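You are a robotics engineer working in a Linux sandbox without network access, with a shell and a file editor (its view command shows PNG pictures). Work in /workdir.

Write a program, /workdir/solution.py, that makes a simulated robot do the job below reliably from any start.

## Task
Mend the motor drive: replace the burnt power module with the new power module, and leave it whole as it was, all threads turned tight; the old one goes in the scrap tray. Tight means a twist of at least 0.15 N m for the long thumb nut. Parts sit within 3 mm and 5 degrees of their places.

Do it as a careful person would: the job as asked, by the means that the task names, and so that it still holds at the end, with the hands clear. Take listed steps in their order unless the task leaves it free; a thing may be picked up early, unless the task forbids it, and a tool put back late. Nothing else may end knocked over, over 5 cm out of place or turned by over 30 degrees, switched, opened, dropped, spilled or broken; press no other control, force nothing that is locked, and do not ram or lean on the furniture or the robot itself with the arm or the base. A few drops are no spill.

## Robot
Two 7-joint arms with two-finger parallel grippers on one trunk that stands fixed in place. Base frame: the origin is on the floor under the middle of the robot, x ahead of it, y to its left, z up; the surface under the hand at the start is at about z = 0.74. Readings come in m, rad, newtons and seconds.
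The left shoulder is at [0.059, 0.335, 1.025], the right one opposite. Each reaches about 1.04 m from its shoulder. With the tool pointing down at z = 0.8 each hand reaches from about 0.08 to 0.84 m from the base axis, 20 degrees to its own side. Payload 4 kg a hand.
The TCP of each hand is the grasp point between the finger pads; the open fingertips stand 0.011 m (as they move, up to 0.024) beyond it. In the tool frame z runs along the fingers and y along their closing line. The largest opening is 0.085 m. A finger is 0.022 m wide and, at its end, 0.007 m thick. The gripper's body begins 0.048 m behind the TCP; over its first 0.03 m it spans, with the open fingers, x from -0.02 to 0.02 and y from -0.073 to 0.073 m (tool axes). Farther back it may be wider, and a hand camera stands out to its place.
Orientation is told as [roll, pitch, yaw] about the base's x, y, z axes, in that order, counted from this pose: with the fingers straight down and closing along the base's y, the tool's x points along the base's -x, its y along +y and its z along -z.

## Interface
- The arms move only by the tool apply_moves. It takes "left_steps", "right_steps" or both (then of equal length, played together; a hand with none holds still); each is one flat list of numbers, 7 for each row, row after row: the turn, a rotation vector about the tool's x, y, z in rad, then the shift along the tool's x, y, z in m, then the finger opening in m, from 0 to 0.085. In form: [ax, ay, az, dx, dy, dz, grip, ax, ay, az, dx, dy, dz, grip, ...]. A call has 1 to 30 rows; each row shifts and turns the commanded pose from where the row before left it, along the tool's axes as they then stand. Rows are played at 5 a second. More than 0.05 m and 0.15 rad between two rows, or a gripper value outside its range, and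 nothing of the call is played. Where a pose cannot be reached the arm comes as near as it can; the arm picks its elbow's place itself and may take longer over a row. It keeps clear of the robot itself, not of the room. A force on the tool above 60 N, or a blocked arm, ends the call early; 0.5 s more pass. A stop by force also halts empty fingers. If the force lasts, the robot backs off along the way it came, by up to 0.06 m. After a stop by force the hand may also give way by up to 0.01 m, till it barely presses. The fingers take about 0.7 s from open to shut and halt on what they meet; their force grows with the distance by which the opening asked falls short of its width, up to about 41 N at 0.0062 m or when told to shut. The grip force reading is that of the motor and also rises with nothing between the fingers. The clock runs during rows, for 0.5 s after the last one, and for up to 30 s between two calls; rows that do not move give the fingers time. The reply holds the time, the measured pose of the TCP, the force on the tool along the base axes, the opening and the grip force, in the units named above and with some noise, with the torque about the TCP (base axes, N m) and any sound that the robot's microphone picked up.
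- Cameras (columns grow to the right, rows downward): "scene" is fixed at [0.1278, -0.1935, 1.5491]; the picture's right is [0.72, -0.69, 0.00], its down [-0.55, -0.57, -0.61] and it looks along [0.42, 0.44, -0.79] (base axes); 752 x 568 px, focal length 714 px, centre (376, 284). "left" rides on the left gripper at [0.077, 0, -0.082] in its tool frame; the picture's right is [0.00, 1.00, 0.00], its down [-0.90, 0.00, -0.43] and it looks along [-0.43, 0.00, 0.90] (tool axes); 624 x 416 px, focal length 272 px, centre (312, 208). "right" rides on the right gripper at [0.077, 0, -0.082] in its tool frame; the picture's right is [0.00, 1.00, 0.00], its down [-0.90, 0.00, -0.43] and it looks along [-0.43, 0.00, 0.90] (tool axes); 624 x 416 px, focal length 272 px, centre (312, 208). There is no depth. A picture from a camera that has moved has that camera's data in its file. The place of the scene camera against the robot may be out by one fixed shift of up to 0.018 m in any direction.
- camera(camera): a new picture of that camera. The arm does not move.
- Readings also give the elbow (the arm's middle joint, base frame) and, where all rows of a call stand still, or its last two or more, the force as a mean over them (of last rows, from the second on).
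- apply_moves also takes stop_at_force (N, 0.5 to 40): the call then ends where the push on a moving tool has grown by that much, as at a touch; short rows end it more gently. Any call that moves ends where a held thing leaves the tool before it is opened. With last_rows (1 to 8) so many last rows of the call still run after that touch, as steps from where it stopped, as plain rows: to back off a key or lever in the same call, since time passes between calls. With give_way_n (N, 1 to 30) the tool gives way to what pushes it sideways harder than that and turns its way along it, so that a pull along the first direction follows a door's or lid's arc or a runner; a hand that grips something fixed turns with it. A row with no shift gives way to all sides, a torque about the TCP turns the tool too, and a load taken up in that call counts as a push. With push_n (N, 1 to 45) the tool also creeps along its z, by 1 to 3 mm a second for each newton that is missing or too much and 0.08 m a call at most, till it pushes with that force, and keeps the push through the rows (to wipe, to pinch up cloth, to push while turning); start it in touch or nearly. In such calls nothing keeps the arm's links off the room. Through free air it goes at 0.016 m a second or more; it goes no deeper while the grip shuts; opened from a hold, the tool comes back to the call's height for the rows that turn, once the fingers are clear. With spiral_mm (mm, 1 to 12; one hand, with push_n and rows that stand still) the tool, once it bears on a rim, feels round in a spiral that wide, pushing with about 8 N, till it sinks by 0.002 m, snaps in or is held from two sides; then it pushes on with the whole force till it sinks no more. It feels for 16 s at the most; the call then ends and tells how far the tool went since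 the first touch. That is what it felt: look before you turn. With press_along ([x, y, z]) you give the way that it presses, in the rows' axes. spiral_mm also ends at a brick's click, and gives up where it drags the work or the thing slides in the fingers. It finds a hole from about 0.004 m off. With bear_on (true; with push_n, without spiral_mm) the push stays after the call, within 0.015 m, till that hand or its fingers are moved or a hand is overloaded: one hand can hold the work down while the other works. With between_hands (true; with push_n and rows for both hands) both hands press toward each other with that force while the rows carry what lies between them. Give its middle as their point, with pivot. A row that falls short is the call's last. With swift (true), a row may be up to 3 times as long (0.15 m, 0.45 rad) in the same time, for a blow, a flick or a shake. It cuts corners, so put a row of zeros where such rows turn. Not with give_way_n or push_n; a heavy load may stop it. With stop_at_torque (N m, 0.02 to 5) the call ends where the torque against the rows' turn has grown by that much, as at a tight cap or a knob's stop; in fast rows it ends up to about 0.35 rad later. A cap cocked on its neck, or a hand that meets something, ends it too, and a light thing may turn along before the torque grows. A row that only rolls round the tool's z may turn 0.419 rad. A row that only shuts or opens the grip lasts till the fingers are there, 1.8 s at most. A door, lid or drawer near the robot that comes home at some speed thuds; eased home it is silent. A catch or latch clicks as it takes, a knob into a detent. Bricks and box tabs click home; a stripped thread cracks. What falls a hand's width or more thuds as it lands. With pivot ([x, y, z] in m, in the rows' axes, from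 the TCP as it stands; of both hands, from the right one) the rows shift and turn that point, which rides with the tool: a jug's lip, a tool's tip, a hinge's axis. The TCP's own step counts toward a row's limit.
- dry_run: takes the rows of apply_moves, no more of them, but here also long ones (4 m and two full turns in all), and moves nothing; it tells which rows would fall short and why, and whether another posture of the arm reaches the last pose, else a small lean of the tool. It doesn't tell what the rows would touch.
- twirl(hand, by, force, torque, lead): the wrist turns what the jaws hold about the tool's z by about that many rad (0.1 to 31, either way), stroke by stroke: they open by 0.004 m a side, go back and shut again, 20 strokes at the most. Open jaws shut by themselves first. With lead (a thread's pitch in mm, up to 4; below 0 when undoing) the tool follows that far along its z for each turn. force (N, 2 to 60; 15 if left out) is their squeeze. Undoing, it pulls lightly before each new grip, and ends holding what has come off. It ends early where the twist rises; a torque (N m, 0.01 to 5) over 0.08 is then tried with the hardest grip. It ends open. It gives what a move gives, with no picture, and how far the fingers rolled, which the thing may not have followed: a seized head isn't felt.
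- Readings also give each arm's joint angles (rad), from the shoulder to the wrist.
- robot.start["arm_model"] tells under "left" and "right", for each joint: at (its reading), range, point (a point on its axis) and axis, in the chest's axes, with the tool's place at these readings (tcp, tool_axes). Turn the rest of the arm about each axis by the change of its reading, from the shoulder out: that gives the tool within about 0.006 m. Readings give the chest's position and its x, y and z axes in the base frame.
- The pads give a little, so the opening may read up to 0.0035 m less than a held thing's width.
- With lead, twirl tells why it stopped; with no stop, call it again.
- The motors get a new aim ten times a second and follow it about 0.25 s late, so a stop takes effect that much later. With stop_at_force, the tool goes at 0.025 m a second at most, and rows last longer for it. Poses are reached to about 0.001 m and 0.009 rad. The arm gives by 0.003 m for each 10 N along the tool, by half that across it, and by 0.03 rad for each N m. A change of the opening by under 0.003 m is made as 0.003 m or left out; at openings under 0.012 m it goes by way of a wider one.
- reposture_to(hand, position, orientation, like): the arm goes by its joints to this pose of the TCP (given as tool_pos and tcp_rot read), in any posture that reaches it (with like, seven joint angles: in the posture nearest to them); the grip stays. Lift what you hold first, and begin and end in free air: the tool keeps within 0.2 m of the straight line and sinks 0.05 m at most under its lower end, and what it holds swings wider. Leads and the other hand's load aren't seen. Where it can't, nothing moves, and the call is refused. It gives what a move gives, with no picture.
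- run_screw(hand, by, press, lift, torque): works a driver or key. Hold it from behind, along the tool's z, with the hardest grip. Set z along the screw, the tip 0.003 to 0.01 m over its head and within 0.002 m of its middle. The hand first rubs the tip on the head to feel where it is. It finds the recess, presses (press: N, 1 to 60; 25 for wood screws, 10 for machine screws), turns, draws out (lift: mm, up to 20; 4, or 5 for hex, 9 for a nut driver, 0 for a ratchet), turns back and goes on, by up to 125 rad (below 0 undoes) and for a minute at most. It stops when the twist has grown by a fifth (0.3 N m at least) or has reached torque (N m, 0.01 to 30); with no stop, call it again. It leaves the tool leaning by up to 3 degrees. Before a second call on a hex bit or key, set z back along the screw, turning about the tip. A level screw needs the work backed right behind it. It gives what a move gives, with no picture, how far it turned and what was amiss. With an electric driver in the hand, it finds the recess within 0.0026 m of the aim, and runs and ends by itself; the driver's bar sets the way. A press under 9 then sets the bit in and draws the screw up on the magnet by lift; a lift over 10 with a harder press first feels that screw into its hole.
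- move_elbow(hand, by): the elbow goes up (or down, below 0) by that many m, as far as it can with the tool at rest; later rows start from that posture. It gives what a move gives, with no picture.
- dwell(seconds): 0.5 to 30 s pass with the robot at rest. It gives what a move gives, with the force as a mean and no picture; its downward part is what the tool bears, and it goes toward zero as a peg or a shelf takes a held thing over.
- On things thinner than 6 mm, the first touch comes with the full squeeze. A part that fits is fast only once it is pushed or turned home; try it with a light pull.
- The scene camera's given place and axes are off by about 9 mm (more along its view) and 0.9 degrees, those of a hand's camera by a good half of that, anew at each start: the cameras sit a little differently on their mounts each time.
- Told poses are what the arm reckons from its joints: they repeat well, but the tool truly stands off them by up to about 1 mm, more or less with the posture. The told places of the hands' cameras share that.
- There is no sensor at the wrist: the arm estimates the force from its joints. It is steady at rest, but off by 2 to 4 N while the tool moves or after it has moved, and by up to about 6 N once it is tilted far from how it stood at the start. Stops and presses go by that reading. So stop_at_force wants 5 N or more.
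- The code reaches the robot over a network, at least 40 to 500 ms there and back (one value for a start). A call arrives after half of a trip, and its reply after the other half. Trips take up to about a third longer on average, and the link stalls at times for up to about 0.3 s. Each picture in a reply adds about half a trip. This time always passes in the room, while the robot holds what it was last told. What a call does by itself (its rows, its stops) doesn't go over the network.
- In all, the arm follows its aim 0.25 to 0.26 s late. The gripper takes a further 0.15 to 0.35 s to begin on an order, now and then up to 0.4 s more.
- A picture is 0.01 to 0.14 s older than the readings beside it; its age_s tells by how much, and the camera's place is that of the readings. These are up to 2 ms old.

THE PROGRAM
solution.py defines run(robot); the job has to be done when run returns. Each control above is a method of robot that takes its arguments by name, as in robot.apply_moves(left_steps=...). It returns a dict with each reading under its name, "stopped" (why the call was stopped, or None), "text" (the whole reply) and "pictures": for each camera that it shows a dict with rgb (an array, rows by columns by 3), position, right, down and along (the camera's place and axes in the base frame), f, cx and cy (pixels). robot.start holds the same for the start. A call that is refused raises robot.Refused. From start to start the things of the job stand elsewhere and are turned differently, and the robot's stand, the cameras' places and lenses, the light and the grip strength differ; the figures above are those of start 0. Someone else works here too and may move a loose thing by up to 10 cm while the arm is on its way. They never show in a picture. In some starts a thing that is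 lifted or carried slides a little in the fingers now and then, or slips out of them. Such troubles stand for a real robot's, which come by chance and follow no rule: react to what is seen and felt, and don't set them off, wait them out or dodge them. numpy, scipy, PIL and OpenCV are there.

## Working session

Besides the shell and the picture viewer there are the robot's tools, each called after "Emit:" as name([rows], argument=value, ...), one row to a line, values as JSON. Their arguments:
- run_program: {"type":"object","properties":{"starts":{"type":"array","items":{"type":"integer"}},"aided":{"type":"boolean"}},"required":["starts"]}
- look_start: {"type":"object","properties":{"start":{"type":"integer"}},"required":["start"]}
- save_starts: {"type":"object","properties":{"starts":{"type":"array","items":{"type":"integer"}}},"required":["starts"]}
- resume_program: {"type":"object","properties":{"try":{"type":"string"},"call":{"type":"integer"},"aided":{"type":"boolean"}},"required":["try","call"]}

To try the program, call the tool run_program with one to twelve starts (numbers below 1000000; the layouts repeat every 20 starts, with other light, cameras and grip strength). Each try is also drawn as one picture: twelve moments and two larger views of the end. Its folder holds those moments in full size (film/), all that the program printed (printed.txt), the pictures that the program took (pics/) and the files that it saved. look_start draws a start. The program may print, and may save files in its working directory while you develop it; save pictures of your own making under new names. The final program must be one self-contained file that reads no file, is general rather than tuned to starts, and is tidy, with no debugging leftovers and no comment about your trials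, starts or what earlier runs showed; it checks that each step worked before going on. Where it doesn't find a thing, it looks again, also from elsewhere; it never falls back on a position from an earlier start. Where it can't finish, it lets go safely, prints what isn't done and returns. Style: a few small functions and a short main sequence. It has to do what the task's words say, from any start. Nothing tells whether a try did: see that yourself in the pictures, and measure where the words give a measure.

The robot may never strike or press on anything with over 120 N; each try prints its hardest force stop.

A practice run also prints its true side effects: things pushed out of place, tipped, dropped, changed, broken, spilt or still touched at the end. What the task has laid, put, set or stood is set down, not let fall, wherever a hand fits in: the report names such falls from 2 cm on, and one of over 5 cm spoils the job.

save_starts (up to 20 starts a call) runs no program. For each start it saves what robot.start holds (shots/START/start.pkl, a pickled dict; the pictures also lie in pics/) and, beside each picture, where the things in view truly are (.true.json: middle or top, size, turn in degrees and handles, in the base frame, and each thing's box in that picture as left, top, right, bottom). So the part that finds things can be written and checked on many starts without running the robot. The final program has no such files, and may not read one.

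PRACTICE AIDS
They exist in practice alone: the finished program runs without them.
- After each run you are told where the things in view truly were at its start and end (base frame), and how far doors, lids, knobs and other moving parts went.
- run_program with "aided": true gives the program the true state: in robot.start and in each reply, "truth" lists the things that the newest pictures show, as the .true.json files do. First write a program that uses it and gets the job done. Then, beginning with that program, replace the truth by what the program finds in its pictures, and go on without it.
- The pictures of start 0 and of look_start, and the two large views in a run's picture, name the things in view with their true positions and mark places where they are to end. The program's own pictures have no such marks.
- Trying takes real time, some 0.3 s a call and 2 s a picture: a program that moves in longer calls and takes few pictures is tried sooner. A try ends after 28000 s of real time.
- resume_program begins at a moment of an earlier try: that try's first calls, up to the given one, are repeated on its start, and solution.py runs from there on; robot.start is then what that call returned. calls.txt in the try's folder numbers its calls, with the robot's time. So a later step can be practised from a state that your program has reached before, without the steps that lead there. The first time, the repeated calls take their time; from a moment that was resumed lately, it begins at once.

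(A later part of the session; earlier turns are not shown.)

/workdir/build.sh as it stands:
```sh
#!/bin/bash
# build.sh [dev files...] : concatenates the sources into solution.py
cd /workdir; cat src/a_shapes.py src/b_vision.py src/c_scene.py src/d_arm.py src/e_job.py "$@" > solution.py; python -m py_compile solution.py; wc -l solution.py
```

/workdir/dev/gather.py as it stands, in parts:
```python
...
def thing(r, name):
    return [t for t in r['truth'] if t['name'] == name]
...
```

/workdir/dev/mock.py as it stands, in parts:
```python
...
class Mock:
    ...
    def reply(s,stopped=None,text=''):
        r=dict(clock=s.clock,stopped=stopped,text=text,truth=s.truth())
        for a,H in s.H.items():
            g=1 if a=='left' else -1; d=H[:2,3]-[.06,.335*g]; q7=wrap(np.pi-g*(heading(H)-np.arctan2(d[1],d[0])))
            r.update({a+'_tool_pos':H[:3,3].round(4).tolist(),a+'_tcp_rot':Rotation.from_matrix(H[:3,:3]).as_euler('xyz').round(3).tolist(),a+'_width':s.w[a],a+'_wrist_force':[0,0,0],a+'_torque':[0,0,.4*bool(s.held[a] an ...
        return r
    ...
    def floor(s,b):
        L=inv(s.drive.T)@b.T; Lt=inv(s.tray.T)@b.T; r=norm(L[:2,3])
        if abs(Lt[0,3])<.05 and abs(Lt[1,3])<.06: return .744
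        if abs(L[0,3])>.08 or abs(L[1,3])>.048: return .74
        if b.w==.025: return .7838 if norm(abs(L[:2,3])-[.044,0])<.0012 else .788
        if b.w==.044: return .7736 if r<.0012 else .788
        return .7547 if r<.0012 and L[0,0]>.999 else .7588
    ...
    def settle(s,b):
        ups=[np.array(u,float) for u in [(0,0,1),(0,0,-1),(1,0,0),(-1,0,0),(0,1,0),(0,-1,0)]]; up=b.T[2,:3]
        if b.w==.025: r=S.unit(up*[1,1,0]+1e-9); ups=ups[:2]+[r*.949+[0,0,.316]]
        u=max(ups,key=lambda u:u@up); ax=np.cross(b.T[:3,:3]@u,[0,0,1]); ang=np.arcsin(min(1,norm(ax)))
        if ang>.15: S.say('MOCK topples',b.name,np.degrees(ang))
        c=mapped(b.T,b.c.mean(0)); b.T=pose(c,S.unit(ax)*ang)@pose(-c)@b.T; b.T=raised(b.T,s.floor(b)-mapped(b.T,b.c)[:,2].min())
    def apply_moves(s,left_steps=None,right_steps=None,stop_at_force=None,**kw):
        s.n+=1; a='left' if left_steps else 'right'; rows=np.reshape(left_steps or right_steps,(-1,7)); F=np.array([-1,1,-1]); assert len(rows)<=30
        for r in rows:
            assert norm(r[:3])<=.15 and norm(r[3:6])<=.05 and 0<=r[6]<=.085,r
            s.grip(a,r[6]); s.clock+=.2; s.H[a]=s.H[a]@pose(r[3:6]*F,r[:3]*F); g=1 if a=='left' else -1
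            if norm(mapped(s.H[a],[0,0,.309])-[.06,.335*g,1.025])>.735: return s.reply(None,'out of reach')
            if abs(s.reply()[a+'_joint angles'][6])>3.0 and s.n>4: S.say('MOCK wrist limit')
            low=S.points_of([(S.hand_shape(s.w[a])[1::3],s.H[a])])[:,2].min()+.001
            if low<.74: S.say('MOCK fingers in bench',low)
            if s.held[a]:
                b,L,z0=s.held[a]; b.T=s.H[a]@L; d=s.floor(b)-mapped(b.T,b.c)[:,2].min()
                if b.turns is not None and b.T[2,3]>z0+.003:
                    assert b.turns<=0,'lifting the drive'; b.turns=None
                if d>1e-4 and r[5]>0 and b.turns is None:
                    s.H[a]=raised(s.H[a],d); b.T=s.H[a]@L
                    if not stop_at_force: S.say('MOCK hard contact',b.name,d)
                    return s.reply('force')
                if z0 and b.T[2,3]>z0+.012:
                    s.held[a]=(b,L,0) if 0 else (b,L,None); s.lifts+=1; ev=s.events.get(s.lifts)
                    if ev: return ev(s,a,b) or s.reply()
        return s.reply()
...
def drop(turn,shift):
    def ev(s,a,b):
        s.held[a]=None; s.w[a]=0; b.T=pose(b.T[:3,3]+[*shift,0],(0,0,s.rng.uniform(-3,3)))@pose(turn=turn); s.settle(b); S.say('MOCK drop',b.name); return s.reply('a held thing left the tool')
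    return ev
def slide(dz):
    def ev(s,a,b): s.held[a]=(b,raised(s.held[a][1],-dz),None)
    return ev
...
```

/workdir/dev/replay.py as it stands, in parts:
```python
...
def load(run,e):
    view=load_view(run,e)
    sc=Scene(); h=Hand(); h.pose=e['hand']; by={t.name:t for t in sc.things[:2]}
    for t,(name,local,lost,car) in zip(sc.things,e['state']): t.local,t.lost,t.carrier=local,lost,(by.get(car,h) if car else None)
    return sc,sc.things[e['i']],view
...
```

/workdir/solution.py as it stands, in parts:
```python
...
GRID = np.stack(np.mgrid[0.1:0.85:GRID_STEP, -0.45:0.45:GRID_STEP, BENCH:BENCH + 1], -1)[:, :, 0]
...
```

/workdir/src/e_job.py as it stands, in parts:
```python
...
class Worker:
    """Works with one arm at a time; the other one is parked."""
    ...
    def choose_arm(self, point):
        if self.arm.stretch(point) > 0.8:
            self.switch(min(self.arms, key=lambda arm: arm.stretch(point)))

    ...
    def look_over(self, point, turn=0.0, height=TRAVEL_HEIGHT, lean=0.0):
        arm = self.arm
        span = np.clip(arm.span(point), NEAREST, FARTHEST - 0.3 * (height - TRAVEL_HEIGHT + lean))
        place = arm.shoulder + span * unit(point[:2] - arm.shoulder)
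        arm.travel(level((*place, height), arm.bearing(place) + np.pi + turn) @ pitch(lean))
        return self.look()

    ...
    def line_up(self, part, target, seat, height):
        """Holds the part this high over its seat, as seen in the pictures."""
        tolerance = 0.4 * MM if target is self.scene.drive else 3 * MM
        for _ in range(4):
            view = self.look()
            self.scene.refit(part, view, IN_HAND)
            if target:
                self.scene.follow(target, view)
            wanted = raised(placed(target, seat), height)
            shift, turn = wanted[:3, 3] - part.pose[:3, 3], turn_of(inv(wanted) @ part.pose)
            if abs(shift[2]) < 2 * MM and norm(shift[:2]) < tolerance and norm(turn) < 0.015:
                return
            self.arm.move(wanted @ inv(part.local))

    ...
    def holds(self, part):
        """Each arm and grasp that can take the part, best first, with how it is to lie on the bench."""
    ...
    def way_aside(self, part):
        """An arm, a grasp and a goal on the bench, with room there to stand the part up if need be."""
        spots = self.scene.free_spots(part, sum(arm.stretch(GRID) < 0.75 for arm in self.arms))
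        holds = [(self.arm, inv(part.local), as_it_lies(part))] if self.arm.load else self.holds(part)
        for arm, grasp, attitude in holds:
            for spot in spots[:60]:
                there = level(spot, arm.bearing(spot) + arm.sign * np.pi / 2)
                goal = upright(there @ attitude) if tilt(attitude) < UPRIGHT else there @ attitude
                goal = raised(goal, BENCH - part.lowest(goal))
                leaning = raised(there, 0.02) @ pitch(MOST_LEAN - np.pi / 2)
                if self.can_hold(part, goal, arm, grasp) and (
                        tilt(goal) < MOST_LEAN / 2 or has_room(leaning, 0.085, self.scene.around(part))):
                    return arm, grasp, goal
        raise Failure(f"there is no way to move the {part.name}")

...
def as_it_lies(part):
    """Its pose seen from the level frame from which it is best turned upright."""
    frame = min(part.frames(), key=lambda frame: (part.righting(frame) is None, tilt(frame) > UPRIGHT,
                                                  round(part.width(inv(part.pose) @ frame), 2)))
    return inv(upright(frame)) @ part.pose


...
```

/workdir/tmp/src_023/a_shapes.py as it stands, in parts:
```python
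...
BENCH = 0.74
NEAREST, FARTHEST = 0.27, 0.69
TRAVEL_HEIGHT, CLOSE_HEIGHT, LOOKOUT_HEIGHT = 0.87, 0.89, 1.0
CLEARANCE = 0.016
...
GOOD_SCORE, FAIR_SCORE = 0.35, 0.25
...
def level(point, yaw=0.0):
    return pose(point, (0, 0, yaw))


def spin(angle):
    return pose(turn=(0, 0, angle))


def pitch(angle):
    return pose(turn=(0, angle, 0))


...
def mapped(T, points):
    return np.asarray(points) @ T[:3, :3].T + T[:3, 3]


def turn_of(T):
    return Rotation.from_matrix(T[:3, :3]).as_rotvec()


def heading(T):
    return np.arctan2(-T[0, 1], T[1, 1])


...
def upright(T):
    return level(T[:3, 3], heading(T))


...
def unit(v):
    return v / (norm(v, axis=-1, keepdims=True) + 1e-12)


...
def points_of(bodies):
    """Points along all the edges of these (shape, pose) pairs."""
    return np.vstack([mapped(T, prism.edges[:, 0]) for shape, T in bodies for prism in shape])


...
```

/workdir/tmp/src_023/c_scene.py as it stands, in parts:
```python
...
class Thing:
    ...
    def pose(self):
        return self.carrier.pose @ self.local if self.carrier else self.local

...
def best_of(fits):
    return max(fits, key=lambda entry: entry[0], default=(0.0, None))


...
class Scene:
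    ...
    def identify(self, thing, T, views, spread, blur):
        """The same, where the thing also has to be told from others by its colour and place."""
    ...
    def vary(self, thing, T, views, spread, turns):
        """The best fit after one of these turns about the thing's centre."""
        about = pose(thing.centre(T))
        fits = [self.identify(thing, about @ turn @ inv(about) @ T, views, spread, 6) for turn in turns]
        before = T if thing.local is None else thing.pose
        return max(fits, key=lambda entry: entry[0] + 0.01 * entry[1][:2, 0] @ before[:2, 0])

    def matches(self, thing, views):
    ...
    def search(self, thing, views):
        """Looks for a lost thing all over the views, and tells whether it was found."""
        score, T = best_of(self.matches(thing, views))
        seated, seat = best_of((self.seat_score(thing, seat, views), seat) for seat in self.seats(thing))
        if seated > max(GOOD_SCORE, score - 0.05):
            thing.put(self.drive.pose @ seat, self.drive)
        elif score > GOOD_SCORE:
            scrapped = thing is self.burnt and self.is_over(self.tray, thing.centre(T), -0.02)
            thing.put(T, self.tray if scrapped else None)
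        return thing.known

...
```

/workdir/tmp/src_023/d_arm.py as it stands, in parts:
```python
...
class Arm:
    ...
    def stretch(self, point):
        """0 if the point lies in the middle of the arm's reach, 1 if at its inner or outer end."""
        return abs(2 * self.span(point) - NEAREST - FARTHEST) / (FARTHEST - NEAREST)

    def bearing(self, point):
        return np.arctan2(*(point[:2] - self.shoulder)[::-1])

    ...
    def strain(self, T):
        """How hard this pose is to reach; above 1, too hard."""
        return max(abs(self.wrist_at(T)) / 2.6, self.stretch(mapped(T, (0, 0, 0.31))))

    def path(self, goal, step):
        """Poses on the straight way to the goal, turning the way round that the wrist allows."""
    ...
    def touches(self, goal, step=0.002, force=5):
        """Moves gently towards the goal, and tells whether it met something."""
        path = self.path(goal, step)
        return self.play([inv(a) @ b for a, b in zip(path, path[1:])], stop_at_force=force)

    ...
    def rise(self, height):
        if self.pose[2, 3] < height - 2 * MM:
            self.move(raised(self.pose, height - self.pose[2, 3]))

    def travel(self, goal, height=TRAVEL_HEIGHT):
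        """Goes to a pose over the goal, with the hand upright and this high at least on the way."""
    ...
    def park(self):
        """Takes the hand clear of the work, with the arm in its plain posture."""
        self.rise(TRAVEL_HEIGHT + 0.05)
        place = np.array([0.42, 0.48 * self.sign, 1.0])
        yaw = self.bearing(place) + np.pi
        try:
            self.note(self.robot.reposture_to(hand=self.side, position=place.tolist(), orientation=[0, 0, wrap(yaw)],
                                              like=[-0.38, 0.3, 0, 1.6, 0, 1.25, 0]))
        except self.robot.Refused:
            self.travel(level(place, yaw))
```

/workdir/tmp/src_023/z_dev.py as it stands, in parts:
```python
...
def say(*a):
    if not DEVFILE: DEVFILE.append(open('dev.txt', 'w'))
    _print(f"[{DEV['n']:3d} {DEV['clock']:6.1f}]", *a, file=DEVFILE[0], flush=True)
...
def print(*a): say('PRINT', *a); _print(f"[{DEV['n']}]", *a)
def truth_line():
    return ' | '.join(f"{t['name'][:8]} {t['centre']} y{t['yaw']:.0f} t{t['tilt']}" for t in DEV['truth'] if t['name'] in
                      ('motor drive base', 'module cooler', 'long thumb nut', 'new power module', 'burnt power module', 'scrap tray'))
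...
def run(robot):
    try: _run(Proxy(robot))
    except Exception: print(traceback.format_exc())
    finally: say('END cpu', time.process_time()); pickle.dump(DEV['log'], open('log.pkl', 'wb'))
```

```bash
cd /workdir && export OMP_NUM_THREADS=1 && python - <<'E'
p='src/c_scene.py'; s=open(p).read()
old='''        fits = [self.identify(thing, about @ turn @ inv(about) @ T, views, spread, 6) for turn in turns]
        before = T if thing.local is None else thing.pose
        return max(fits, key=lambda entry: entry[0] + 0.01 * entry[1][:2, 0] @ before[:2, 0])
'''
new='''        return best_of(self.identify(thing, about @ turn @ inv(about) @ T, views, spread, 6) for turn in turns)
'''
assert old in s; s=s.replace(old,new)
old='''        elif score > GOOD_SCORE:
            scrapped ='''
new='''        elif score > GOOD_SCORE:
            if thing is self.cooler and T[:3, 0] @ thing.pose[:3, 0] < 0:  # its two ends look alike
                T = T @ spin(np.pi)
            scrapped ='''
assert old in s; s=s.replace(old,new)
open(p,'w').write(s)
E
cat > dev/mock_move.py <<'E'
"""mock_move.py layout what after_step dx dy yaw : moves the drive or tray in the k-th long travel."""
import sys,os; sys.path[:0]=['/workdir/dev']
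from mock import *
n,what,k=int(sys.argv[1]),sys.argv[2],int(sys.argv[3]); dx,dy,yaw=map(float,sys.argv[4:7])
class M(Mock):
    count=0
    def apply_moves(s,left_steps=None,right_steps=None,**kw):
        rows=np.reshape(left_steps or right_steps,(-1,7))
        if np.abs(rows[:,3:5]).sum()>.05:
            s.count+=1
            if s.count==k:
                b=getattr(s,what); c=b.T[:3,3]; X=pose(c+[dx,dy,0],(0,0,np.radians(yaw)))@pose(-c); held=[h[0] for h in s.held.values() if h]
                for p in s.parts:
                    if p not in held and norm(p.T[:2,3]-c[:2])<.05: p.T=X@p.T
                b.T=X@b.T; S.say('MOCK moved',what)
        return super().apply_moves(left_steps,right_steps,**kw)
D='/workdir/runs/'+os.environ.get('M','mock'); os.makedirs(D+'/pics',exist_ok=True); os.chdir(D); os.system('rm -f pics/*')
m=M(n); S.run(m); print(m.count,S.truth_line(),[b.turns for b in m.parts[3:]])
E
./build.sh src/z_dev.py && (M=mockA timeout 560 python dev/mock_move.py 3 drive 999 0 0 0 2>&1 | tail -3 & M=mockB timeout 560 python dev/mock_move.py 0 drive 22 -0.05 -0.04 20 2>&1 | tail -8; wait); grep -n "MOCK\|STEP\|PRINT" runs/mockB/dev.txt | cut -c1-100
```

```text
1264 solution.py
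[254] Trying again: the motor drive is not where it was.
[267] Stopped: there is no way to move the thumb nut.
[271] Not done: put back the cooler and tighten its nuts.
25 motor dr [0.434, 0.022, 0.764] y-52 t0 | scrap tr [0.484, 0.276, 0.742] y-66 t0 | new powe [0.434, 0.022, 0.764] y-52 t0 | burnt po [0.485, 0.277, 0.753] y24 t0 | module c [0.434, 0.022, 0.787] y-52 t0 | long thu [0.407, 0.057, 0.796] y-159 t0 | long thu [0.434, 0.022, 0.863] y-51 t0 [np.float64(37.699111843077304), None]
29 motor dr [0.478, 0.075, 0.764] y-62 t0 | scrap tr [0.602, 0.302, 0.742] y-112 t0 | new powe [0.478, 0.075, 0.764] y-62 t0 | burnt po [0.604, 0.301, 0.753] y-22 t0 | module c [0.478, 0.075, 0.787] y-62 t0 | long thu [0.499, 0.036, 0.796] y82 t0 | long thu [0.457, 0.114, 0.796] y59 t0 [np.float64(39.0), np.float64(39.0)]
15:[ 33   41.0] STEP recover []
24:[ 64   94.0] STEP set_aside ['thumb nut']
40:[ 90  287.0] STEP set_aside ['thumb nut']
56:[117  479.0] STEP set_aside ['cooler']
67:[138  491.6] STEP install ['burnt power module', 'scrap tray']
80:[159  503.6] STEP install ['new power module', 'motor drive']
94:[180  515.6] STEP install ['cooler', 'motor drive']
108:[201  528.8] STEP install ['thumb nut', 'motor drive']
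122:[222  539.0] STEP run_down ['thumb nut']
134:[240  724.2] STEP install ['thumb nut', 'motor drive']
135:[242  724.8] MOCK moved drive
142:[254  733.4] PRINT Trying again: the motor drive is not where it was.
143:[254  733.4] STEP recover []
146:[267  752.4] STEP set_aside ['thumb nut']
147:[267  752.4] PRINT Stopped: there is no way to move the thumb nut.
150:[271  755.8] PRINT Not done: put back the cooler and tighten its nuts.
```

```bash
cd /workdir && export OMP_NUM_THREADS=1 && python - <<'E'
p='src/e_job.py'; s=open(p).read()
old='''        holds = [(self.arm, inv(part.local), as_it_lies(part))] if self.arm.load else self.holds(part)
        for arm, grasp, attitude in holds:
'''
new='''        held = (self.arm, inv(part.local), inv(upright(self.arm.pose)) @ part.pose)
        for arm, grasp, attitude in [held] if self.arm.load else self.holds(part):
'''
assert old in s; s=s.replace(old,new); open(p,'w').write(s)
E
./build.sh src/z_dev.py
cat > tmp/mm.sh <<'E'
#!/bin/bash
# mm.sh name  then lines of args on stdin
while read a; do echo "== $a"; M=$1 timeout 900 python /workdir/dev/mock_move.py $a 2>&1 | tail -8 | sed -e 's/np.float64//g' -e 's/ t0//g' | cut -c1-420; cp /workdir/runs/$1/dev.txt "/workdir/tmp/mm_$(echo $a | tr ' ' '_').txt"; done
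E
chmod +x tmp/mm.sh
(printf '%s\n' "0 drive 22 -0.05 -0.04 20" "1 drive 10 -0.06 0.03 -25" "2 drive 13 0.06 0.03 15" "4 tray 15 0.05 0.05 25" "5 drive 16 -0.02 0.09 10" "6 drive 18 0.07 0.0 -30" "7 drive 25 -0.07 0.02 30" | tmp/mm.sh mockA > tmp/mmA.txt 2>&1 &
printf '%s\n' "8 drive 11 -0.03 0.06 -15" "9 tray 14 -0.03 -0.08 10" "10 drive 20 -0.05 -0.05 0" "11 drive 24 0.02 -0.03 5" "12 drive 12 0.02 0.01 10" "13 tray 16 0.08 0.0 -20" "14 drive 15 -0.05 0.05 20" | tmp/mm.sh mockB > tmp/mmB.txt 2>&1 ; wait); cat tmp/mmA.txt tmp/mmB.txt
```

```text
1264 solution.py
Still running in the background as job /tmp/bash_jobs.1000/73518ee36df1 (pid 9550).
```

```bash
cd /workdir && cat tmp/mmA.txt tmp/mmB.txt | sed -e 's/| scrap tr/| tr/' -e 's/long thu/nut/g' -e 's/, / /g'
```

```text
== 0 drive 22 -0.05 -0.04 20
[254] Trying again: the motor drive is not where it was.
32 motor dr [0.434 0.022 0.764] y-52 | tr [0.484 0.276 0.742] y-66 | new powe [0.434 0.022 0.764] y-52 | burnt po [0.485 0.277 0.753] y24 | module c [0.434 0.022 0.787] y-52 | nut [0.407 0.057 0.796] y17 | nut [0.461 -0.013 0.796] y-69 [(39.0) (39.0)]
== 1 drive 10 -0.06 0.03 -25
[61] Trying again: the motor drive is not where it was.
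33 motor dr [0.583 -0.051 0.764] y-167 | tr [0.383 0.062 0.742] y166 | new powe [0.583 -0.051 0.764] y-167 | burnt po [0.383 0.063 0.753] y-104 | module c [0.583 -0.051 0.787] y-167 | nut [0.626 -0.041 0.796] y-34 | nut [0.54 -0.061 0.796] y-125 [(39.0) (39.0)]
== 2 drive 13 0.06 0.03 15
[121] Trying again: the motor drive is not where it was.
30 motor dr [0.552 0.084 0.764] y-84 | tr [0.465 0.264 0.742] y-102 | new powe [0.552 0.084 0.764] y-84 | burnt po [0.467 0.264 0.753] y-12 | module c [0.552 0.084 0.787] y-84 | nut [0.547 0.128 0.796] y76 | nut [0.557 0.04 0.796] y98 [(39.0) (39.0)]
== 4 tray 15 0.05 0.05 25
[152] Trying again: the scrap tray is not where it was.
31 motor dr [0.444 -0.043 0.764] y-132 | tr [0.492 0.246 0.742] y-57 | new powe [0.444 -0.043 0.764] y-132 | burnt po [0.492 0.246 0.753] y33 | module c [0.444 -0.043 0.787] y-132 | nut [0.473 -0.01 0.796] y-127 | nut [0.415 -0.076 0.796] y91 [(39.0) (39.0)]
== 5 drive 16 -0.02 0.09 10
[142] Trying again: the motor drive is not where it was.
32 motor dr [0.59 0.073 0.764] y-103 | tr [0.557 0.231 0.742] y-88 | new powe [0.59 0.073 0.764] y-103 | burnt po [0.559 0.231 0.753] y2 | module c [0.59 0.073 0.787] y-103 | nut [0.6 0.116 0.796] y-24 | nut [0.58 0.03 0.796] y137 [(39.0) (39.0)]
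== 6 drive 18 0.07 0.0 -30
[172] Trying again: the motor drive is not where it was.
32 motor dr [0.484 -0.033 0.764] y-72 | tr [0.503 0.17 0.742] y-79 | new powe [0.484 -0.033 0.764] y-72 | burnt po [0.504 0.17 0.753] y11 | module c [0.484 -0.033 0.787] y-72 | nut [0.47 0.009 0.796] y102 | nut [0.498 -0.075 0.796] y43 [(39.0) (39.0)]
== 7 drive 25 -0.07 0.02 30
[287] Trying again: the motor drive is not where it was.
31 motor dr [0.446 0.048 0.764] y-11 | tr [0.536 0.252 0.742] y-86 | new powe [0.446 0.048 0.764] y-11 | burnt po [0.537 0.252 0.753] y4 | module c [0.446 0.048 0.787] y-11 | nut [0.403 0.056 0.796] y-42 | nut [0.489 0.04 0.796] y75 [(39.0) (39.0)]
== 8 drive 11 -0.03 0.06 -15
[88] Trying again: the motor drive is not where it was.
32 motor dr [0.57 -0.046 0.764] y-156 | tr [0.454 0.112 0.742] y-57 | new powe [0.57 -0.046 0.764] y-156 | burnt po [0.453 0.114 0.753] y-57 | module c [0.57 -0.046 0.787] y-156 | nut [0.61 -0.028 0.796] y9 | nut [0.53 -0.064 0.796] y-171 [(39.0) (39.0)]
== 9 tray 14 -0.03 -0.08 10
[146] Trying again: the scrap tray is not where it was.
32 motor dr [0.612 0.071 0.764] y-122 | tr [0.394 0.008 0.742] y-91 | new powe [0.612 0.071 0.764] y-122 | burnt po [0.394 0.009 0.753] y89 | module c [0.612 0.071 0.787] y-122 | nut [0.635 0.108 0.796] y6 | nut [0.589 0.034 0.796] y-145 [(39.0) (39.0)]
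== 10 drive 20 -0.05 -0.05 0
[200] Trying again: the motor drive is not where it was.
33 motor dr [0.429 0.111 0.764] y-96 | tr [0.632 0.168 0.742] y-97 | new powe [0.429 0.111 0.764] y-96 | burnt po [0.631 0.165 0.753] y-97 | module c [0.429 0.111 0.787] y-96 | nut [0.434 0.155 0.796] y-44 | nut [0.424 0.067 0.796] y47 [(39.0) (39.0)]
== 11 drive 24 0.02 -0.03 5
[257] Trying again: the motor drive is not where it was.
32 motor dr [0.419 -0.015 0.764] y-90 | tr [0.438 0.229 0.742] y-119 | new powe [0.419 -0.015 0.764] y-90 | burnt po [0.439 0.229 0.753] y-29 | module c [0.419 -0.015 0.787] y-90 | nut [0.419 0.029 0.796] y48 | nut [0.419 -0.059 0.796] y-144 [(39.0) (39.0)]
== 12 drive 12 0.02 0.01 10
29 motor dr [0.521 0.132 0.764] y-93 | tr [0.699 0.251 0.742] y-69 | new powe [0.521 0.132 0.764] y-93 | burnt po [0.7 0.249 0.753] y-69 | module c [0.521 0.132 0.787] y-93 | nut [0.519 0.088 0.796] y-17 | nut [0.523 0.176 0.796] y144 [(39.0) (39.0)]
== 13 tray 16 0.08 0.0 -20
28 motor dr [0.539 -0.026 0.764] y-88 | tr [0.436 0.033 0.742] y77 | new powe [0.539 -0.026 0.764] y-88 | burnt po [0.437 0.033 0.753] y167 | module c [0.539 -0.026 0.787] y-88 | nut [0.537 0.018 0.796] y157 | nut [0.541 -0.07 0.796] y130 [(39.0) (39.0)]
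== 14 drive 15 -0.05 0.05 20
[144] Trying again: the motor drive is not where it was.
30 motor dr [0.44 0.147 0.764] y-37 | tr [0.724 0.209 0.742] y-79 | new powe [0.44 0.147 0.764] y-37 | burnt po [0.723 0.213 0.753] y101 | module c [0.44 0.147 0.787] y-37 | nut [0.475 0.12 0.796] y-164 | nut [0.405 0.173 0.796] y135 [(39.0) (39.0)]
```

```bash
cd /workdir; python - <<'E'
import json,glob,numpy as np
rows=[]
for n in range(20):
    T={}
    for f in glob.glob(f'shots/{n}/pics/*.true.json'):
        j=json.load(open(f)); j=j if isinstance(j,list) else j['things']
        for t in j: T.setdefault(t['name'],t)
    sp=lambda p: min(np.hypot(p[0]-.06,p[1]-s*.335) for s in (1,-1))
    d=T['motor drive base']; a=np.radians(d['yaw']); ax=np.array([np.cos(a),np.sin(a),0])*.044
    tr=T['scrap tray']['centre']; m=T['new power module']['centre']; lf=T.get('motor drive leaflet',{}).get('centre')
    print(n,'drv',d['centre'][:2],d['yaw'],'nut span %.3f'%max(sp(np.array(d['centre'])+s*ax) for s in(1,-1)),'tray',tr[:2],'%.3f'%sp(tr),'mod',m[:2],'%.3f'%sp(m),'leaf',lf)
E
```

```text
0 drv [0.484, 0.062] -72.0 nut span 0.539 tray [0.484, 0.276] 0.428 mod [0.51, -0.106] 0.505 leaf None
1 drv [0.643, -0.081] -142.0 nut span 0.679 tray [0.383, 0.062] 0.423 mod [0.498, -0.183] 0.464 leaf None
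2 drv [0.492, 0.054] -99.0 nut span 0.535 tray [0.465, 0.264] 0.411 mod [0.477, -0.08] 0.489 leaf [0.795, 0.045, 0.873]
3 drv [0.478, 0.075] -62.0 nut span 0.531 tray [0.602, 0.302] 0.543 mod [0.449, -0.055] 0.479 leaf None
4 drv [0.444, -0.043] -132.0 nut span 0.526 tray [0.442, 0.196] 0.407 mod [0.438, -0.188] 0.406 leaf [0.797, 0.053, 0.873]
5 drv [0.61, -0.017] -113.0 nut span 0.647 tray [0.557, 0.231] 0.508 mod [0.481, -0.153] 0.459 leaf None
6 drv [0.414, -0.033] -42.0 nut span 0.473 tray [0.503, 0.17] 0.473 mod [0.454, -0.172] 0.426 leaf None
7 drv [0.516, 0.028] -41.0 nut span 0.592 tray [0.536, 0.252] 0.483 mod [0.631, -0.123] 0.609 leaf None
8 drv [0.6, -0.106] -141.0 nut span 0.629 tray [0.454, 0.112] 0.453 mod [0.487, -0.253] 0.435 leaf None
9 drv [0.612, 0.071] -122.0 nut span 0.618 tray [0.424, 0.088] 0.440 mod [0.486, -0.085] 0.494 leaf [0.849, 0.102, 0.873]
10 drv [0.479, 0.161] -96.0 nut span 0.468 tray [0.632, 0.168] 0.596 mod [0.522, -0.096] 0.520 leaf None
11 drv [0.399, 0.015] -95.0 nut span 0.454 tray [0.438, 0.229] 0.393 mod [0.503, -0.195] 0.465 leaf [0.781, 0.137, 0.873]
12 drv [0.501, 0.122] -103.0 nut span 0.501 tray [0.699, 0.251] 0.644 mod [0.56, -0.036] 0.583 leaf None
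13 drv [0.539, -0.026] -88.0 nut span 0.573 tray [0.356, 0.033] 0.423 mod [0.457, -0.189] 0.423 leaf None
14 drv [0.49, 0.097] -57.0 nut span 0.531 tray [0.724, 0.209] 0.676 mod [0.595, -0.154] 0.565 leaf None
15 drv [0.662, 0.056] -119.0 nut span 0.668 tray [0.539, 0.284] 0.482 mod [0.584, -0.067] 0.589 leaf None
16 drv [0.46, -0.097] -59.0 nut span 0.468 tray [0.483, 0.1] 0.484 mod [0.547, -0.293] 0.489 leaf None
17 drv [0.458, 0.035] -115.0 nut span 0.503 tray [0.559, 0.248] 0.507 mod [0.518, -0.112] 0.509 leaf None
18 drv [0.586, -0.013] -154.0 nut span 0.654 tray [0.576, 0.16] 0.545 mod [0.399, -0.155] 0.384 leaf None
19 drv [0.353, -0.021] -114.0 nut span 0.443 tray [0.591, 0.028] 0.613 mod [0.336, -0.197] 0.309 leaf None
```

```bash
cd /workdir && python - <<'E'
import json,glob,numpy as np
R=[]
for n in range(20):
    T={}
    for f in glob.glob(f'shots/{n}/pics/*.true.json'):
        j=json.load(open(f)); j=j if isinstance(j,list) else j['things']
        for t in j: T.setdefault(t['name'],t)
    if 'yellow patch lead' in T: o=np.array(T['yellow patch lead']['centre'][:2])-(.4635,-.362)
    else: o=np.array(T['radio module']['centre'][:2])-(.53,.425)
    o=np.round(o/.05)*.05
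    g=lambda k: np.r_[np.array(T[k]['centre'][:2])-o,T[k]['yaw']]
    R.append(np.r_[o,g('motor drive base'),g('scrap tray'),g('new power module')])
R=np.array(R); np.set_printoptions(precision=3,suppress=True,linewidth=200)
print(R[np.lexsort((R[:,1],R[:,0]))]); print(R.min(0)); print(R.max(0)); print(R.mean(0)); print(R.std(0))
E
```

```text
[[  -0.05    -0.05     0.589    0.024  -88.       0.406    0.083   97.       0.507   -0.139  -89.   ]
 [  -0.05    -0.05     0.403    0.029 -114.       0.641    0.078 -100.       0.386   -0.147 -103.   ]
 [  -0.05     0.       0.449    0.015  -95.       0.488    0.229 -119.       0.553   -0.195  -80.   ]
 [  -0.05     0.05     0.542    0.004  -99.       0.515    0.214 -102.       0.527   -0.13   -78.   ]
 [   0.      -0.1      0.6     -0.006 -141.       0.454    0.212  -57.       0.487   -0.153 -100.   ]
 [   0.      -0.1      0.46     0.003  -59.       0.483    0.2    -95.       0.547   -0.193  -85.   ]
 [   0.      -0.05     0.643   -0.031 -142.       0.383    0.112  166.       0.498   -0.133  -85.   ]
 [   0.       0.       0.444   -0.043 -132.       0.442    0.196  -82.       0.438   -0.188  -99.   ]
 [   0.       0.       0.61    -0.017 -113.       0.557    0.231  -88.       0.481   -0.153 -103.   ]
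 [   0.       0.       0.414   -0.033  -42.       0.503    0.17   -79.       0.454   -0.172  -65.   ]
 [   0.       0.       0.586   -0.013 -154.       0.576    0.16   -96.       0.399   -0.155 -100.   ]
 [  -0.       0.05     0.516   -0.022  -41.       0.536    0.202  -86.       0.631   -0.173  -66.   ]
 [  -0.       0.1      0.612   -0.029 -122.       0.424   -0.012 -101.       0.486   -0.185  -84.   ]
 [   0.05     0.       0.429    0.161  -96.       0.582    0.168  -97.       0.472   -0.096  -86.   ]
 [   0.05     0.       0.408    0.035 -115.       0.509    0.248  -66.       0.468   -0.112  -57.   ]
 [   0.05     0.05     0.434    0.012  -72.       0.434    0.226  -66.       0.46    -0.156  -88.   ]
 [   0.05     0.05     0.612    0.006 -119.       0.489    0.234  -80.       0.534   -0.117  -98.   ]
 [   0.05     0.1      0.428   -0.025  -62.       0.552    0.202 -112.       0.399   -0.155  -78.   ]
 [   0.1      0.       0.39     0.097  -57.       0.624    0.209  -79.       0.495   -0.154  -85.   ]
 [   0.1      0.05     0.401    0.072 -103.       0.599    0.201  -69.       0.46    -0.086  -76.   ]]
[  -0.05    -0.1      0.39    -0.043 -154.       0.383   -0.012 -119.       0.386   -0.195 -103.   ]
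[  0.1     0.1     0.643   0.161 -41.      0.641   0.248 166.      0.631  -0.086 -57.   ]
[  0.013   0.005   0.499   0.012 -98.3     0.51    0.178 -65.55    0.484  -0.15  -85.25 ]
[ 0.044  0.055  0.088  0.049 32.833  0.071  0.064 68.358  0.057  0.03  12.724]
```

```bash
cd /workdir && cat > src/t_reach.py <<'E'

def run(robot):
    w = Worker(robot)
    for arm in w.arms: arm.park()
    for arm in w.arms:
        for b in (20, 32):
            b = -arm.sign * np.radians(b); u = np.array([np.cos(b), np.sin(b)])
            arm.travel(level((*(arm.shoulder + 0.5 * u), 0.98), b + np.pi))
            for z in (0.77, 0.83, 0.87, 0.92, 1.0):
                poses = [arm.pose] + [level((*(arm.shoulder + s * u), z), b + np.pi) for s in np.arange(0.66, 0.771, 0.005)]
                steps = [inv(a) @ c for a, c in zip(poses, poses[1:])]
                rows = np.ravel([[*turn_of(s) * (-1, 1, -1), *s[:3, 3] * (-1, 1, -1), .085] for s in steps]).tolist()
                r = robot.dry_run(**{f'{arm.side}_steps': rows})
                print(arm.side, round(np.degrees(b)), z, r['text'][:230].replace('\n', ' / '))
        arm.park()
E
./build.sh src/t_reach.py
```

```text
1189 solution.py
```

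Emit:
run_program(starts=[14], aided=true)

```text
start 14: the program ran to its end; ended at 32 s after 28 calls; force stops 0; side effects: none; picture: runs/025_start14/film.png
truly, at the start (base frame, m): motor drive base middle [0.49, 0.097, 0.764], turned -57.0 degrees; new power module middle [0.595, -0.154, 0.749], turned -85.0 degrees; module cooler middle [0.49, 0.097, 0.788], turned -57.0 degrees; long thumb nut middle [0.466, 0.134, 0.796], turned -57.0 degrees; long thumb nut middle [0.514, 0.06, 0.796], turned -57.0 degrees; burnt power module middle [0.49, 0.097, 0.764], turned -57.0 degrees; scrap top [0.724, 0.209, 0.744], turned -79.0 degrees; yellow patch lead middle [0.564, -0.362, 0.743]; yellow patch plug middle [0.673, -0.338, 0.746], turned -90.0 degrees; radio module middle [0.63, 0.425, 0.749], turned -90.0 degrees; yellow patch plug middle [0.673, -0.386, 0.746], turned -90.0 degrees; scrap tray middle [0.724, 0.209, 0.754], turned -79.0 degrees; four-pole plug middle [0.625, 0.485, 0.751], turned -90.0 degrees; clip-in fan middle [0.7, 0.415, 0.749], turned -90.0 degrees; red patch lead middle [0.564, -0.466, 0.743]; red patch plug middle [0.673, -0.442, 0.746], turned -90.0 degrees
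truly, at the end (base frame, m): motor drive base middle [0.49, 0.097, 0.764], turned -57.0 degrees; new power module middle [0.595, -0.154, 0.749], turned -85.0 degrees; module cooler middle [0.49, 0.097, 0.788], turned -57.0 degrees; long thumb nut middle [0.466, 0.134, 0.796], turned -57.0 degrees; long thumb nut middle [0.514, 0.06, 0.796], turned -57.0 degrees; scrap top [0.724, 0.209, 0.744], turned -79.0 degrees; red patch lead middle [0.564, -0.466, 0.743]; yellow patch lead middle [0.564, -0.362, 0.743]; four-pole plug middle [0.625, 0.485, 0.751], turned -90.0 degrees; radio module middle [0.63, 0.425, 0.749], turned -90.0 degrees; red patch plug middle [0.673, -0.49, 0.746], turned -90.0 degrees; red patch plug middle [0.673, -0.442, 0.746], turned -90.0 degrees; green patch plug middle [0.673, -0.544, 0.746], turned -90.0 degrees; yellow patch plug middle [0.673, -0.386, 0.746], turned -90.0 degrees; three-pole plug middle [0.69, 0.485, 0.751], turned -90.0 degrees; node chassis middle [0.65, 0.61, 0.761], turned -90.0 degrees
; no clear posture reaches the last pose from here;
left -20 0.77 left hand would fall short: row 17, 18, 19, 20, 21, 22, 23 (row 17: joint 4 at its end (1 is at the shoulder); short by 0.004 m and 0.0 rad; no clear posture reaches the last pose from here; it does with the tool turned by [0.227,
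left -20 0.83 left hand would fall short: row 16, 17, 18, 19, 20, 21, 22, 23 (row 16: joint 4 at its end (1 is at the shoulder); short by 0.006 m and 0.0 rad; no clear posture reaches the last pose from here; it does with the tool turned by [0.
left -20 0.87 left hand would fall short: row 15, 16, 17, 18, 19, 20, 21, 22, 23 (row 15: joint 4 at its end (1 is at the shoulder); short by 0.007 m and 0.0 rad; no clear posture reaches the last pose from here; it does with the tool turned by
left -20 0.92 left hand would fall short: row 12, 13, 14, 15, 16, 17, 18, 19, 20, 21, 22, 23 (row 12: joint 4 at its end (1 is at the shoulder); short by 0.006 m and 0.0 rad; no clear posture reaches the last pose from here; it does with the to
left -20 1.0 left hand would fall short: row 6, 7, 8, 9, 10, 11, 12, 13, 14, 15, 16, 17, 18, 19, 20, 21, 22, 23 (row 6: joint 4 at its end (1 is at the shoulder); short by 0.005 m and 0.0 rad; no clear posture reaches the last pose from here; 
left -32 0.77 left hand would fall short: row 18, 19, 20, 21, 22, 23 (row 18: joint 4 at its end (1 is at the shoulder); short by 0.007 m and 0.0 rad; no clear posture reaches the last pose from here; it does with the tool turned by [0.122, -0.
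left -32 0.83 left hand would fall short: row 16, 17, 18, 19, 20, 21, 22, 23 (row 16: joint 4 at its end (1 is at the shoulder); short by 0.004 m and 0.0 rad; no clear posture reaches the last pose from here; it does with the tool turned by [0.
left -32 0.87 left hand would fall short: row 15, 16, 17, 18, 19, 20, 21, 22, 23 (row 15: joint 4 at its end (1 is at the shoulder); short by 0.006 m and 0.0 rad; no clear posture reaches the last pose from here; it does with the tool turned by
left -32 0.92 left hand would fall short: row 12, 13, 14, 15, 16, 17, 18, 19, 20, 21, 22, 23 (row 12: joint 4 at its end (1 is at the shoulder); short by 0.004 m and 0.0 rad; no clear posture reaches the last pose from here; it does with the to
left -32 1.0 left hand would fall short: row 7, 8, 9, 10, 11, 12, 13, 14, 15, 16, 17, 18, 19, 20, 21, 22, 23 (row 7: joint 4 at its end (1 is at the shoulder); short by 0.006 m and 0.0 rad; no clear posture reaches the last pose from here; it
```

```bash
cd /workdir && export OMP_NUM_THREADS=1 && python - <<'E'
def sub(p,old,new):
    s=open(p).read(); assert s.count(old)==1,(p,old,s.count(old)); open(p,'w').write(s.replace(old,new))
sub('src/a_shapes.py','NEAREST, FARTHEST = 0.27, 0.69\n','NEAREST, FARTHEST, EASY_STRETCH = 0.27, 0.72, 0.7\n')
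sub('src/d_arm.py','''self.stretch(mapped(T, (0, 0, 0.31))))
''','''self.stretch(mapped(T, (0, 0, 0.31)))) ** 2

    def place_over(self, point, height, lean=0.0):
        """The nearest place over the point that the hand reaches with ease at this height and lean."""
        span = np.clip(self.span(point), NEAREST, FARTHEST - 0.03 - 0.3 * (height - TRAVEL_HEIGHT + lean))
        return np.r_[self.shoulder + span * unit(point[:2] - self.shoulder), height]
''')
sub('src/d_arm.py','''        self.rise(TRAVEL_HEIGHT + 0.05)
''','''        clear = self.place_over(self.pose[:3, 3], TRAVEL_HEIGHT + 0.05)
        if self.pose[2, 3] < clear[2]:
            self.travel(level(clear, heading(self.pose)))
''')
sub('src/e_job.py','''        arm = self.arm
        span = np.clip(arm.span(point), NEAREST, FARTHEST - 0.3 * (height - TRAVEL_HEIGHT + lean))
        place = arm.shoulder + span * unit(point[:2] - arm.shoulder)
        arm.travel(level((*place, height), arm.bearing(place) + np.pi + turn) @ pitch(lean))
''','''        place = self.arm.place_over(point, height, lean)
        self.arm.travel(level(place, self.arm.bearing(place) + np.pi + turn) @ pitch(lean))
''')
sub('src/e_job.py','self.arm.stretch(point) > 0.8:','self.arm.stretch(point) > EASY_STRETCH:')
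sub('src/e_job.py','arm.stretch(GRID) < 0.75 for','arm.stretch(GRID) < EASY_STRETCH for')
sub('dev/mock.py','>.735: return','>.739: return')
E
cat > dev/fuzz.py <<'E'
"""fuzz.py seed [troubles] : a random layout with random troubles in the mock."""
import sys,os; sys.path[:0]=['/workdir/dev']
from mock import *
seed=int(sys.argv[1]); level_=float(sys.argv[2]) if len(sys.argv)>2 else 0; rng=np.random.default_rng(seed); U=rng.uniform
sp=lambda p: min(np.hypot(p[0]-.06,p[1]-s*.335) for s in (1,-1))
def apart(a,b,gap):
    A,B=[cv2.convexHull(np.float32(mapped(x.T,x.c)[:,:2]))[:,0] for x in (a,b)]
    if cv2.intersectConvexConvex(A,B)[0]>0: return False
    return min(S.cdist(*[S.points_of([(x.shape,x.T)])[:,:2] for x in (a,b)]).min(),9)>gap
class M(Mock):
    def lay(s):
        far=rng.random()<.6
        while True:
            o=np.array([rng.choice([-.05,0,.05,.1]),rng.choice([-.1,-.05,0,.05,.1])]); s.o=o
            P=lambda x,y,a: level([*(o+(U(*x),U(*y))),.74],np.radians(U(*a)))
            D=P((.38,.66),(-.06,.17),(-165,-15)); s.drive.T=D; s.tray.T=P((.37,.66),(-.03,.26),(-180,180)); s.parts[0].T=P((.37,.65),(-.21,-.07),(-120,-50))
            for b,L in zip(s.parts[1:],[S.SOCKET,S.COOLER_SEAT,*S.STUDS]): b.T=D@L
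            m=max(sp(b.T[:2,3]) for b in [s.tray]+s.parts)
            if (.69 if far else 0)<m<.716 and apart(s.drive,s.tray,.025) and apart(s.drive,s.parts[0],.04) and apart(s.tray,s.parts[0],.04): return m
    def scatter(s,b,reach,turn=None):
        T0=b.T.copy(); held=[h[0] for h in s.held.values() if h]
        for k in range(500):
            a,r=U(-3.2,3.2),U(0,reach+k*.0003); xy=T0[:2,3]+r*np.array([np.cos(a),np.sin(a)])
            if turn is None: b.T=pose([*xy,T0[2,3]],(0,0,U(-.6,.6)))@pose(turn=turn_of(T0))
            else: b.T=pose([*xy,.74],(0,0,U(-3,3)))@pose(turn=turn)
            if all(apart(b,x,.003) for x in [s.drive,s.tray]+s.parts if x is not b and x not in held) and .3<xy[0]-s.o[0]<.7 and abs(xy[1]-s.o[1])<.3 and sp(xy)<.715: s.settle(b); return
        b.T=T0
    def camera(s,camera):
        r=super().camera(camera)
        if s.n>70 and rng.random()<.008*level_: S.say('MOCK bad picture'); r['pictures'][camera]['rgb']=cv2.blur(r['pictures'][camera]['rgb'],(25,25))
        return r
    def apply_moves(s,left_steps=None,right_steps=None,**kw):
        a='left' if left_steps else 'right'; rows=np.reshape(left_steps or right_steps,(-1,7))
        if s.n>60 and not s.held[a] and s.H[a][2,3]>.865 and rows[:,5].sum()>.01 and rng.random()<.1*level_:
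            b=min(s.parts,key=lambda b:norm(b.T[:2,3]-s.H[a][:2,3]))
            if norm(b.T[:2,3]-s.H[a][:2,3])<.03 and s.floor(b)==.74:
                S.say('MOCK mover',b.name); s.scatter(b,.1,(0,1.27,0) if b.w==.025 and rng.random()<.6 else None)
        if kw.get('stop_at_force') and rng.random()<.04*level_:
            S.say('MOCK false touch'); s.n+=1; return s.reply('force')
        return super().apply_moves(left_steps,right_steps,**kw)
def fall(s,a,b):
    s.held[a]=None; s.w[a]=0; h=np.pi/2
    turns={.025:[(0,0,0),(0,1.27,0),(0,1.27,0),(0,np.pi,0)],.044:[(0,0,0),(h,0,0),(-h,0,0)],.037:[(0,0,0),(h,0,0),(-h,0,0),(0,h,0),(0,np.pi,0)]}[b.w]
    t=turns[rng.integers(len(turns))]; s.scatter(b,.05,t); S.say('MOCK drop',b.name,t); return s.reply('a held thing left the tool')
D='/workdir/runs/'+os.environ.get('M','mock'); os.makedirs(D+'/pics',exist_ok=True); os.chdir(D); os.system('rm -f pics/*')
ev={k:(fall if rng.random()<.6 else slide(.004)) for k in range(1,30) if rng.random()<.15*level_}
m=M(seed%20,ev); span=m.lay(); S._print=lambda *a,**k: print(*a,**k) if k else None; S.run(m)
new,burnt,cooler,*nuts=m.parts; L=lambda b: inv(m.drive.T)@b.T; at=lambda b,T: norm(L(b)[:3,3]-T[:3,3])<.002
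ok=dict(new=at(new,S.SOCKET) and L(new)[0,0]>.99,cooler=at(cooler,S.COOLER_SEAT),nuts=all(b.turns==39 for b in nuts),burnt=m.floor(burnt)==.744,clear=min(H[2,3] for H in m.H.values())>.95)
log=open('dev.txt').read(); said=[l.split('PRINT ')[1] for l in log.split('\n') if 'PRINT' in l]; odd=sorted({' '.join(l.split('MOCK ')[1].split()[:2]) for l in log.split('\n') if 'MOCK' in l and any(k in l for k in('wrist','fingers','hard',' fall'))})
print(seed,'OK' if all(ok.values()) and not any(x.startswith(('Not','Stop','Trace')) for x in said) else f'FAIL {[k for k in ok if not ok[k]]} {said[-3:]}',f'span {span:.3f} calls {m.n} steps {log.count("STEP")} retries {len(said)} short {log.count("fell short")}',*odd)
open(f'/workdir/tmp/fz_{seed}.txt','w').write(log)
E
./build.sh src/z_dev.py; cp solution.py tmp/fz_solution.py
cat > tmp/fz.sh <<'E'
#!/bin/bash
# fz.sh from to level
export OMP_NUM_THREADS=1
for k in 0 1; do ( for s in $(seq $(($1+k)) 2 $2); do M=mock$k timeout 1500 python /workdir/dev/fuzz.py $s $3 2>&1 | tail -3 | cut -c1-400; done >> /workdir/tmp/fz.log ) & done; wait
E
chmod +x tmp/fz.sh; rm -f tmp/fz.log; tmp/fz.sh 1 12 0; cat tmp/fz.log
```

```text
1269 solution.py
Still running in the background as job /tmp/bash_jobs.1000/ed23e41e92b2 (pid 9873).
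```

```bash
cd /workdir && cat tmp/fz.log; rm tmp/fz.log; tmp/fz.sh 101 140 1; cat tmp/fz.log
```

```text
1 OK span 0.498 calls 522 steps 14 retries 0 short 0
2 OK span 0.708 calls 519 steps 14 retries 0 short 0
3 OK span 0.645 calls 517 steps 14 retries 0 short 0
4 OK span 0.704 calls 517 steps 14 retries 0 short 0
5 OK span 0.713 calls 519 steps 14 retries 0 short 0
6 OK span 0.695 calls 515 steps 14 retries 0 short 0
7 OK span 0.692 calls 513 steps 14 retries 0 short 0
8 OK span 0.706 calls 528 steps 14 retries 0 short 0
9 OK span 0.710 calls 546 steps 16 retries 0 short 0
10 OK span 0.576 calls 524 steps 14 retries 0 short 0
11 FAIL ['new', 'burnt'] ['Not done: scrap the burnt module.', 'Not done: put in the new module.', 'Not done: put back the cooler and tighten its nuts.'] span 0.707 calls 115 steps 0 retries 4 short 0
12 OK span 0.702 calls 553 steps 16 retries 0 short 0
Still running in the background as job /tmp/bash_jobs.1000/a129f941e84d (pid 10095).
```

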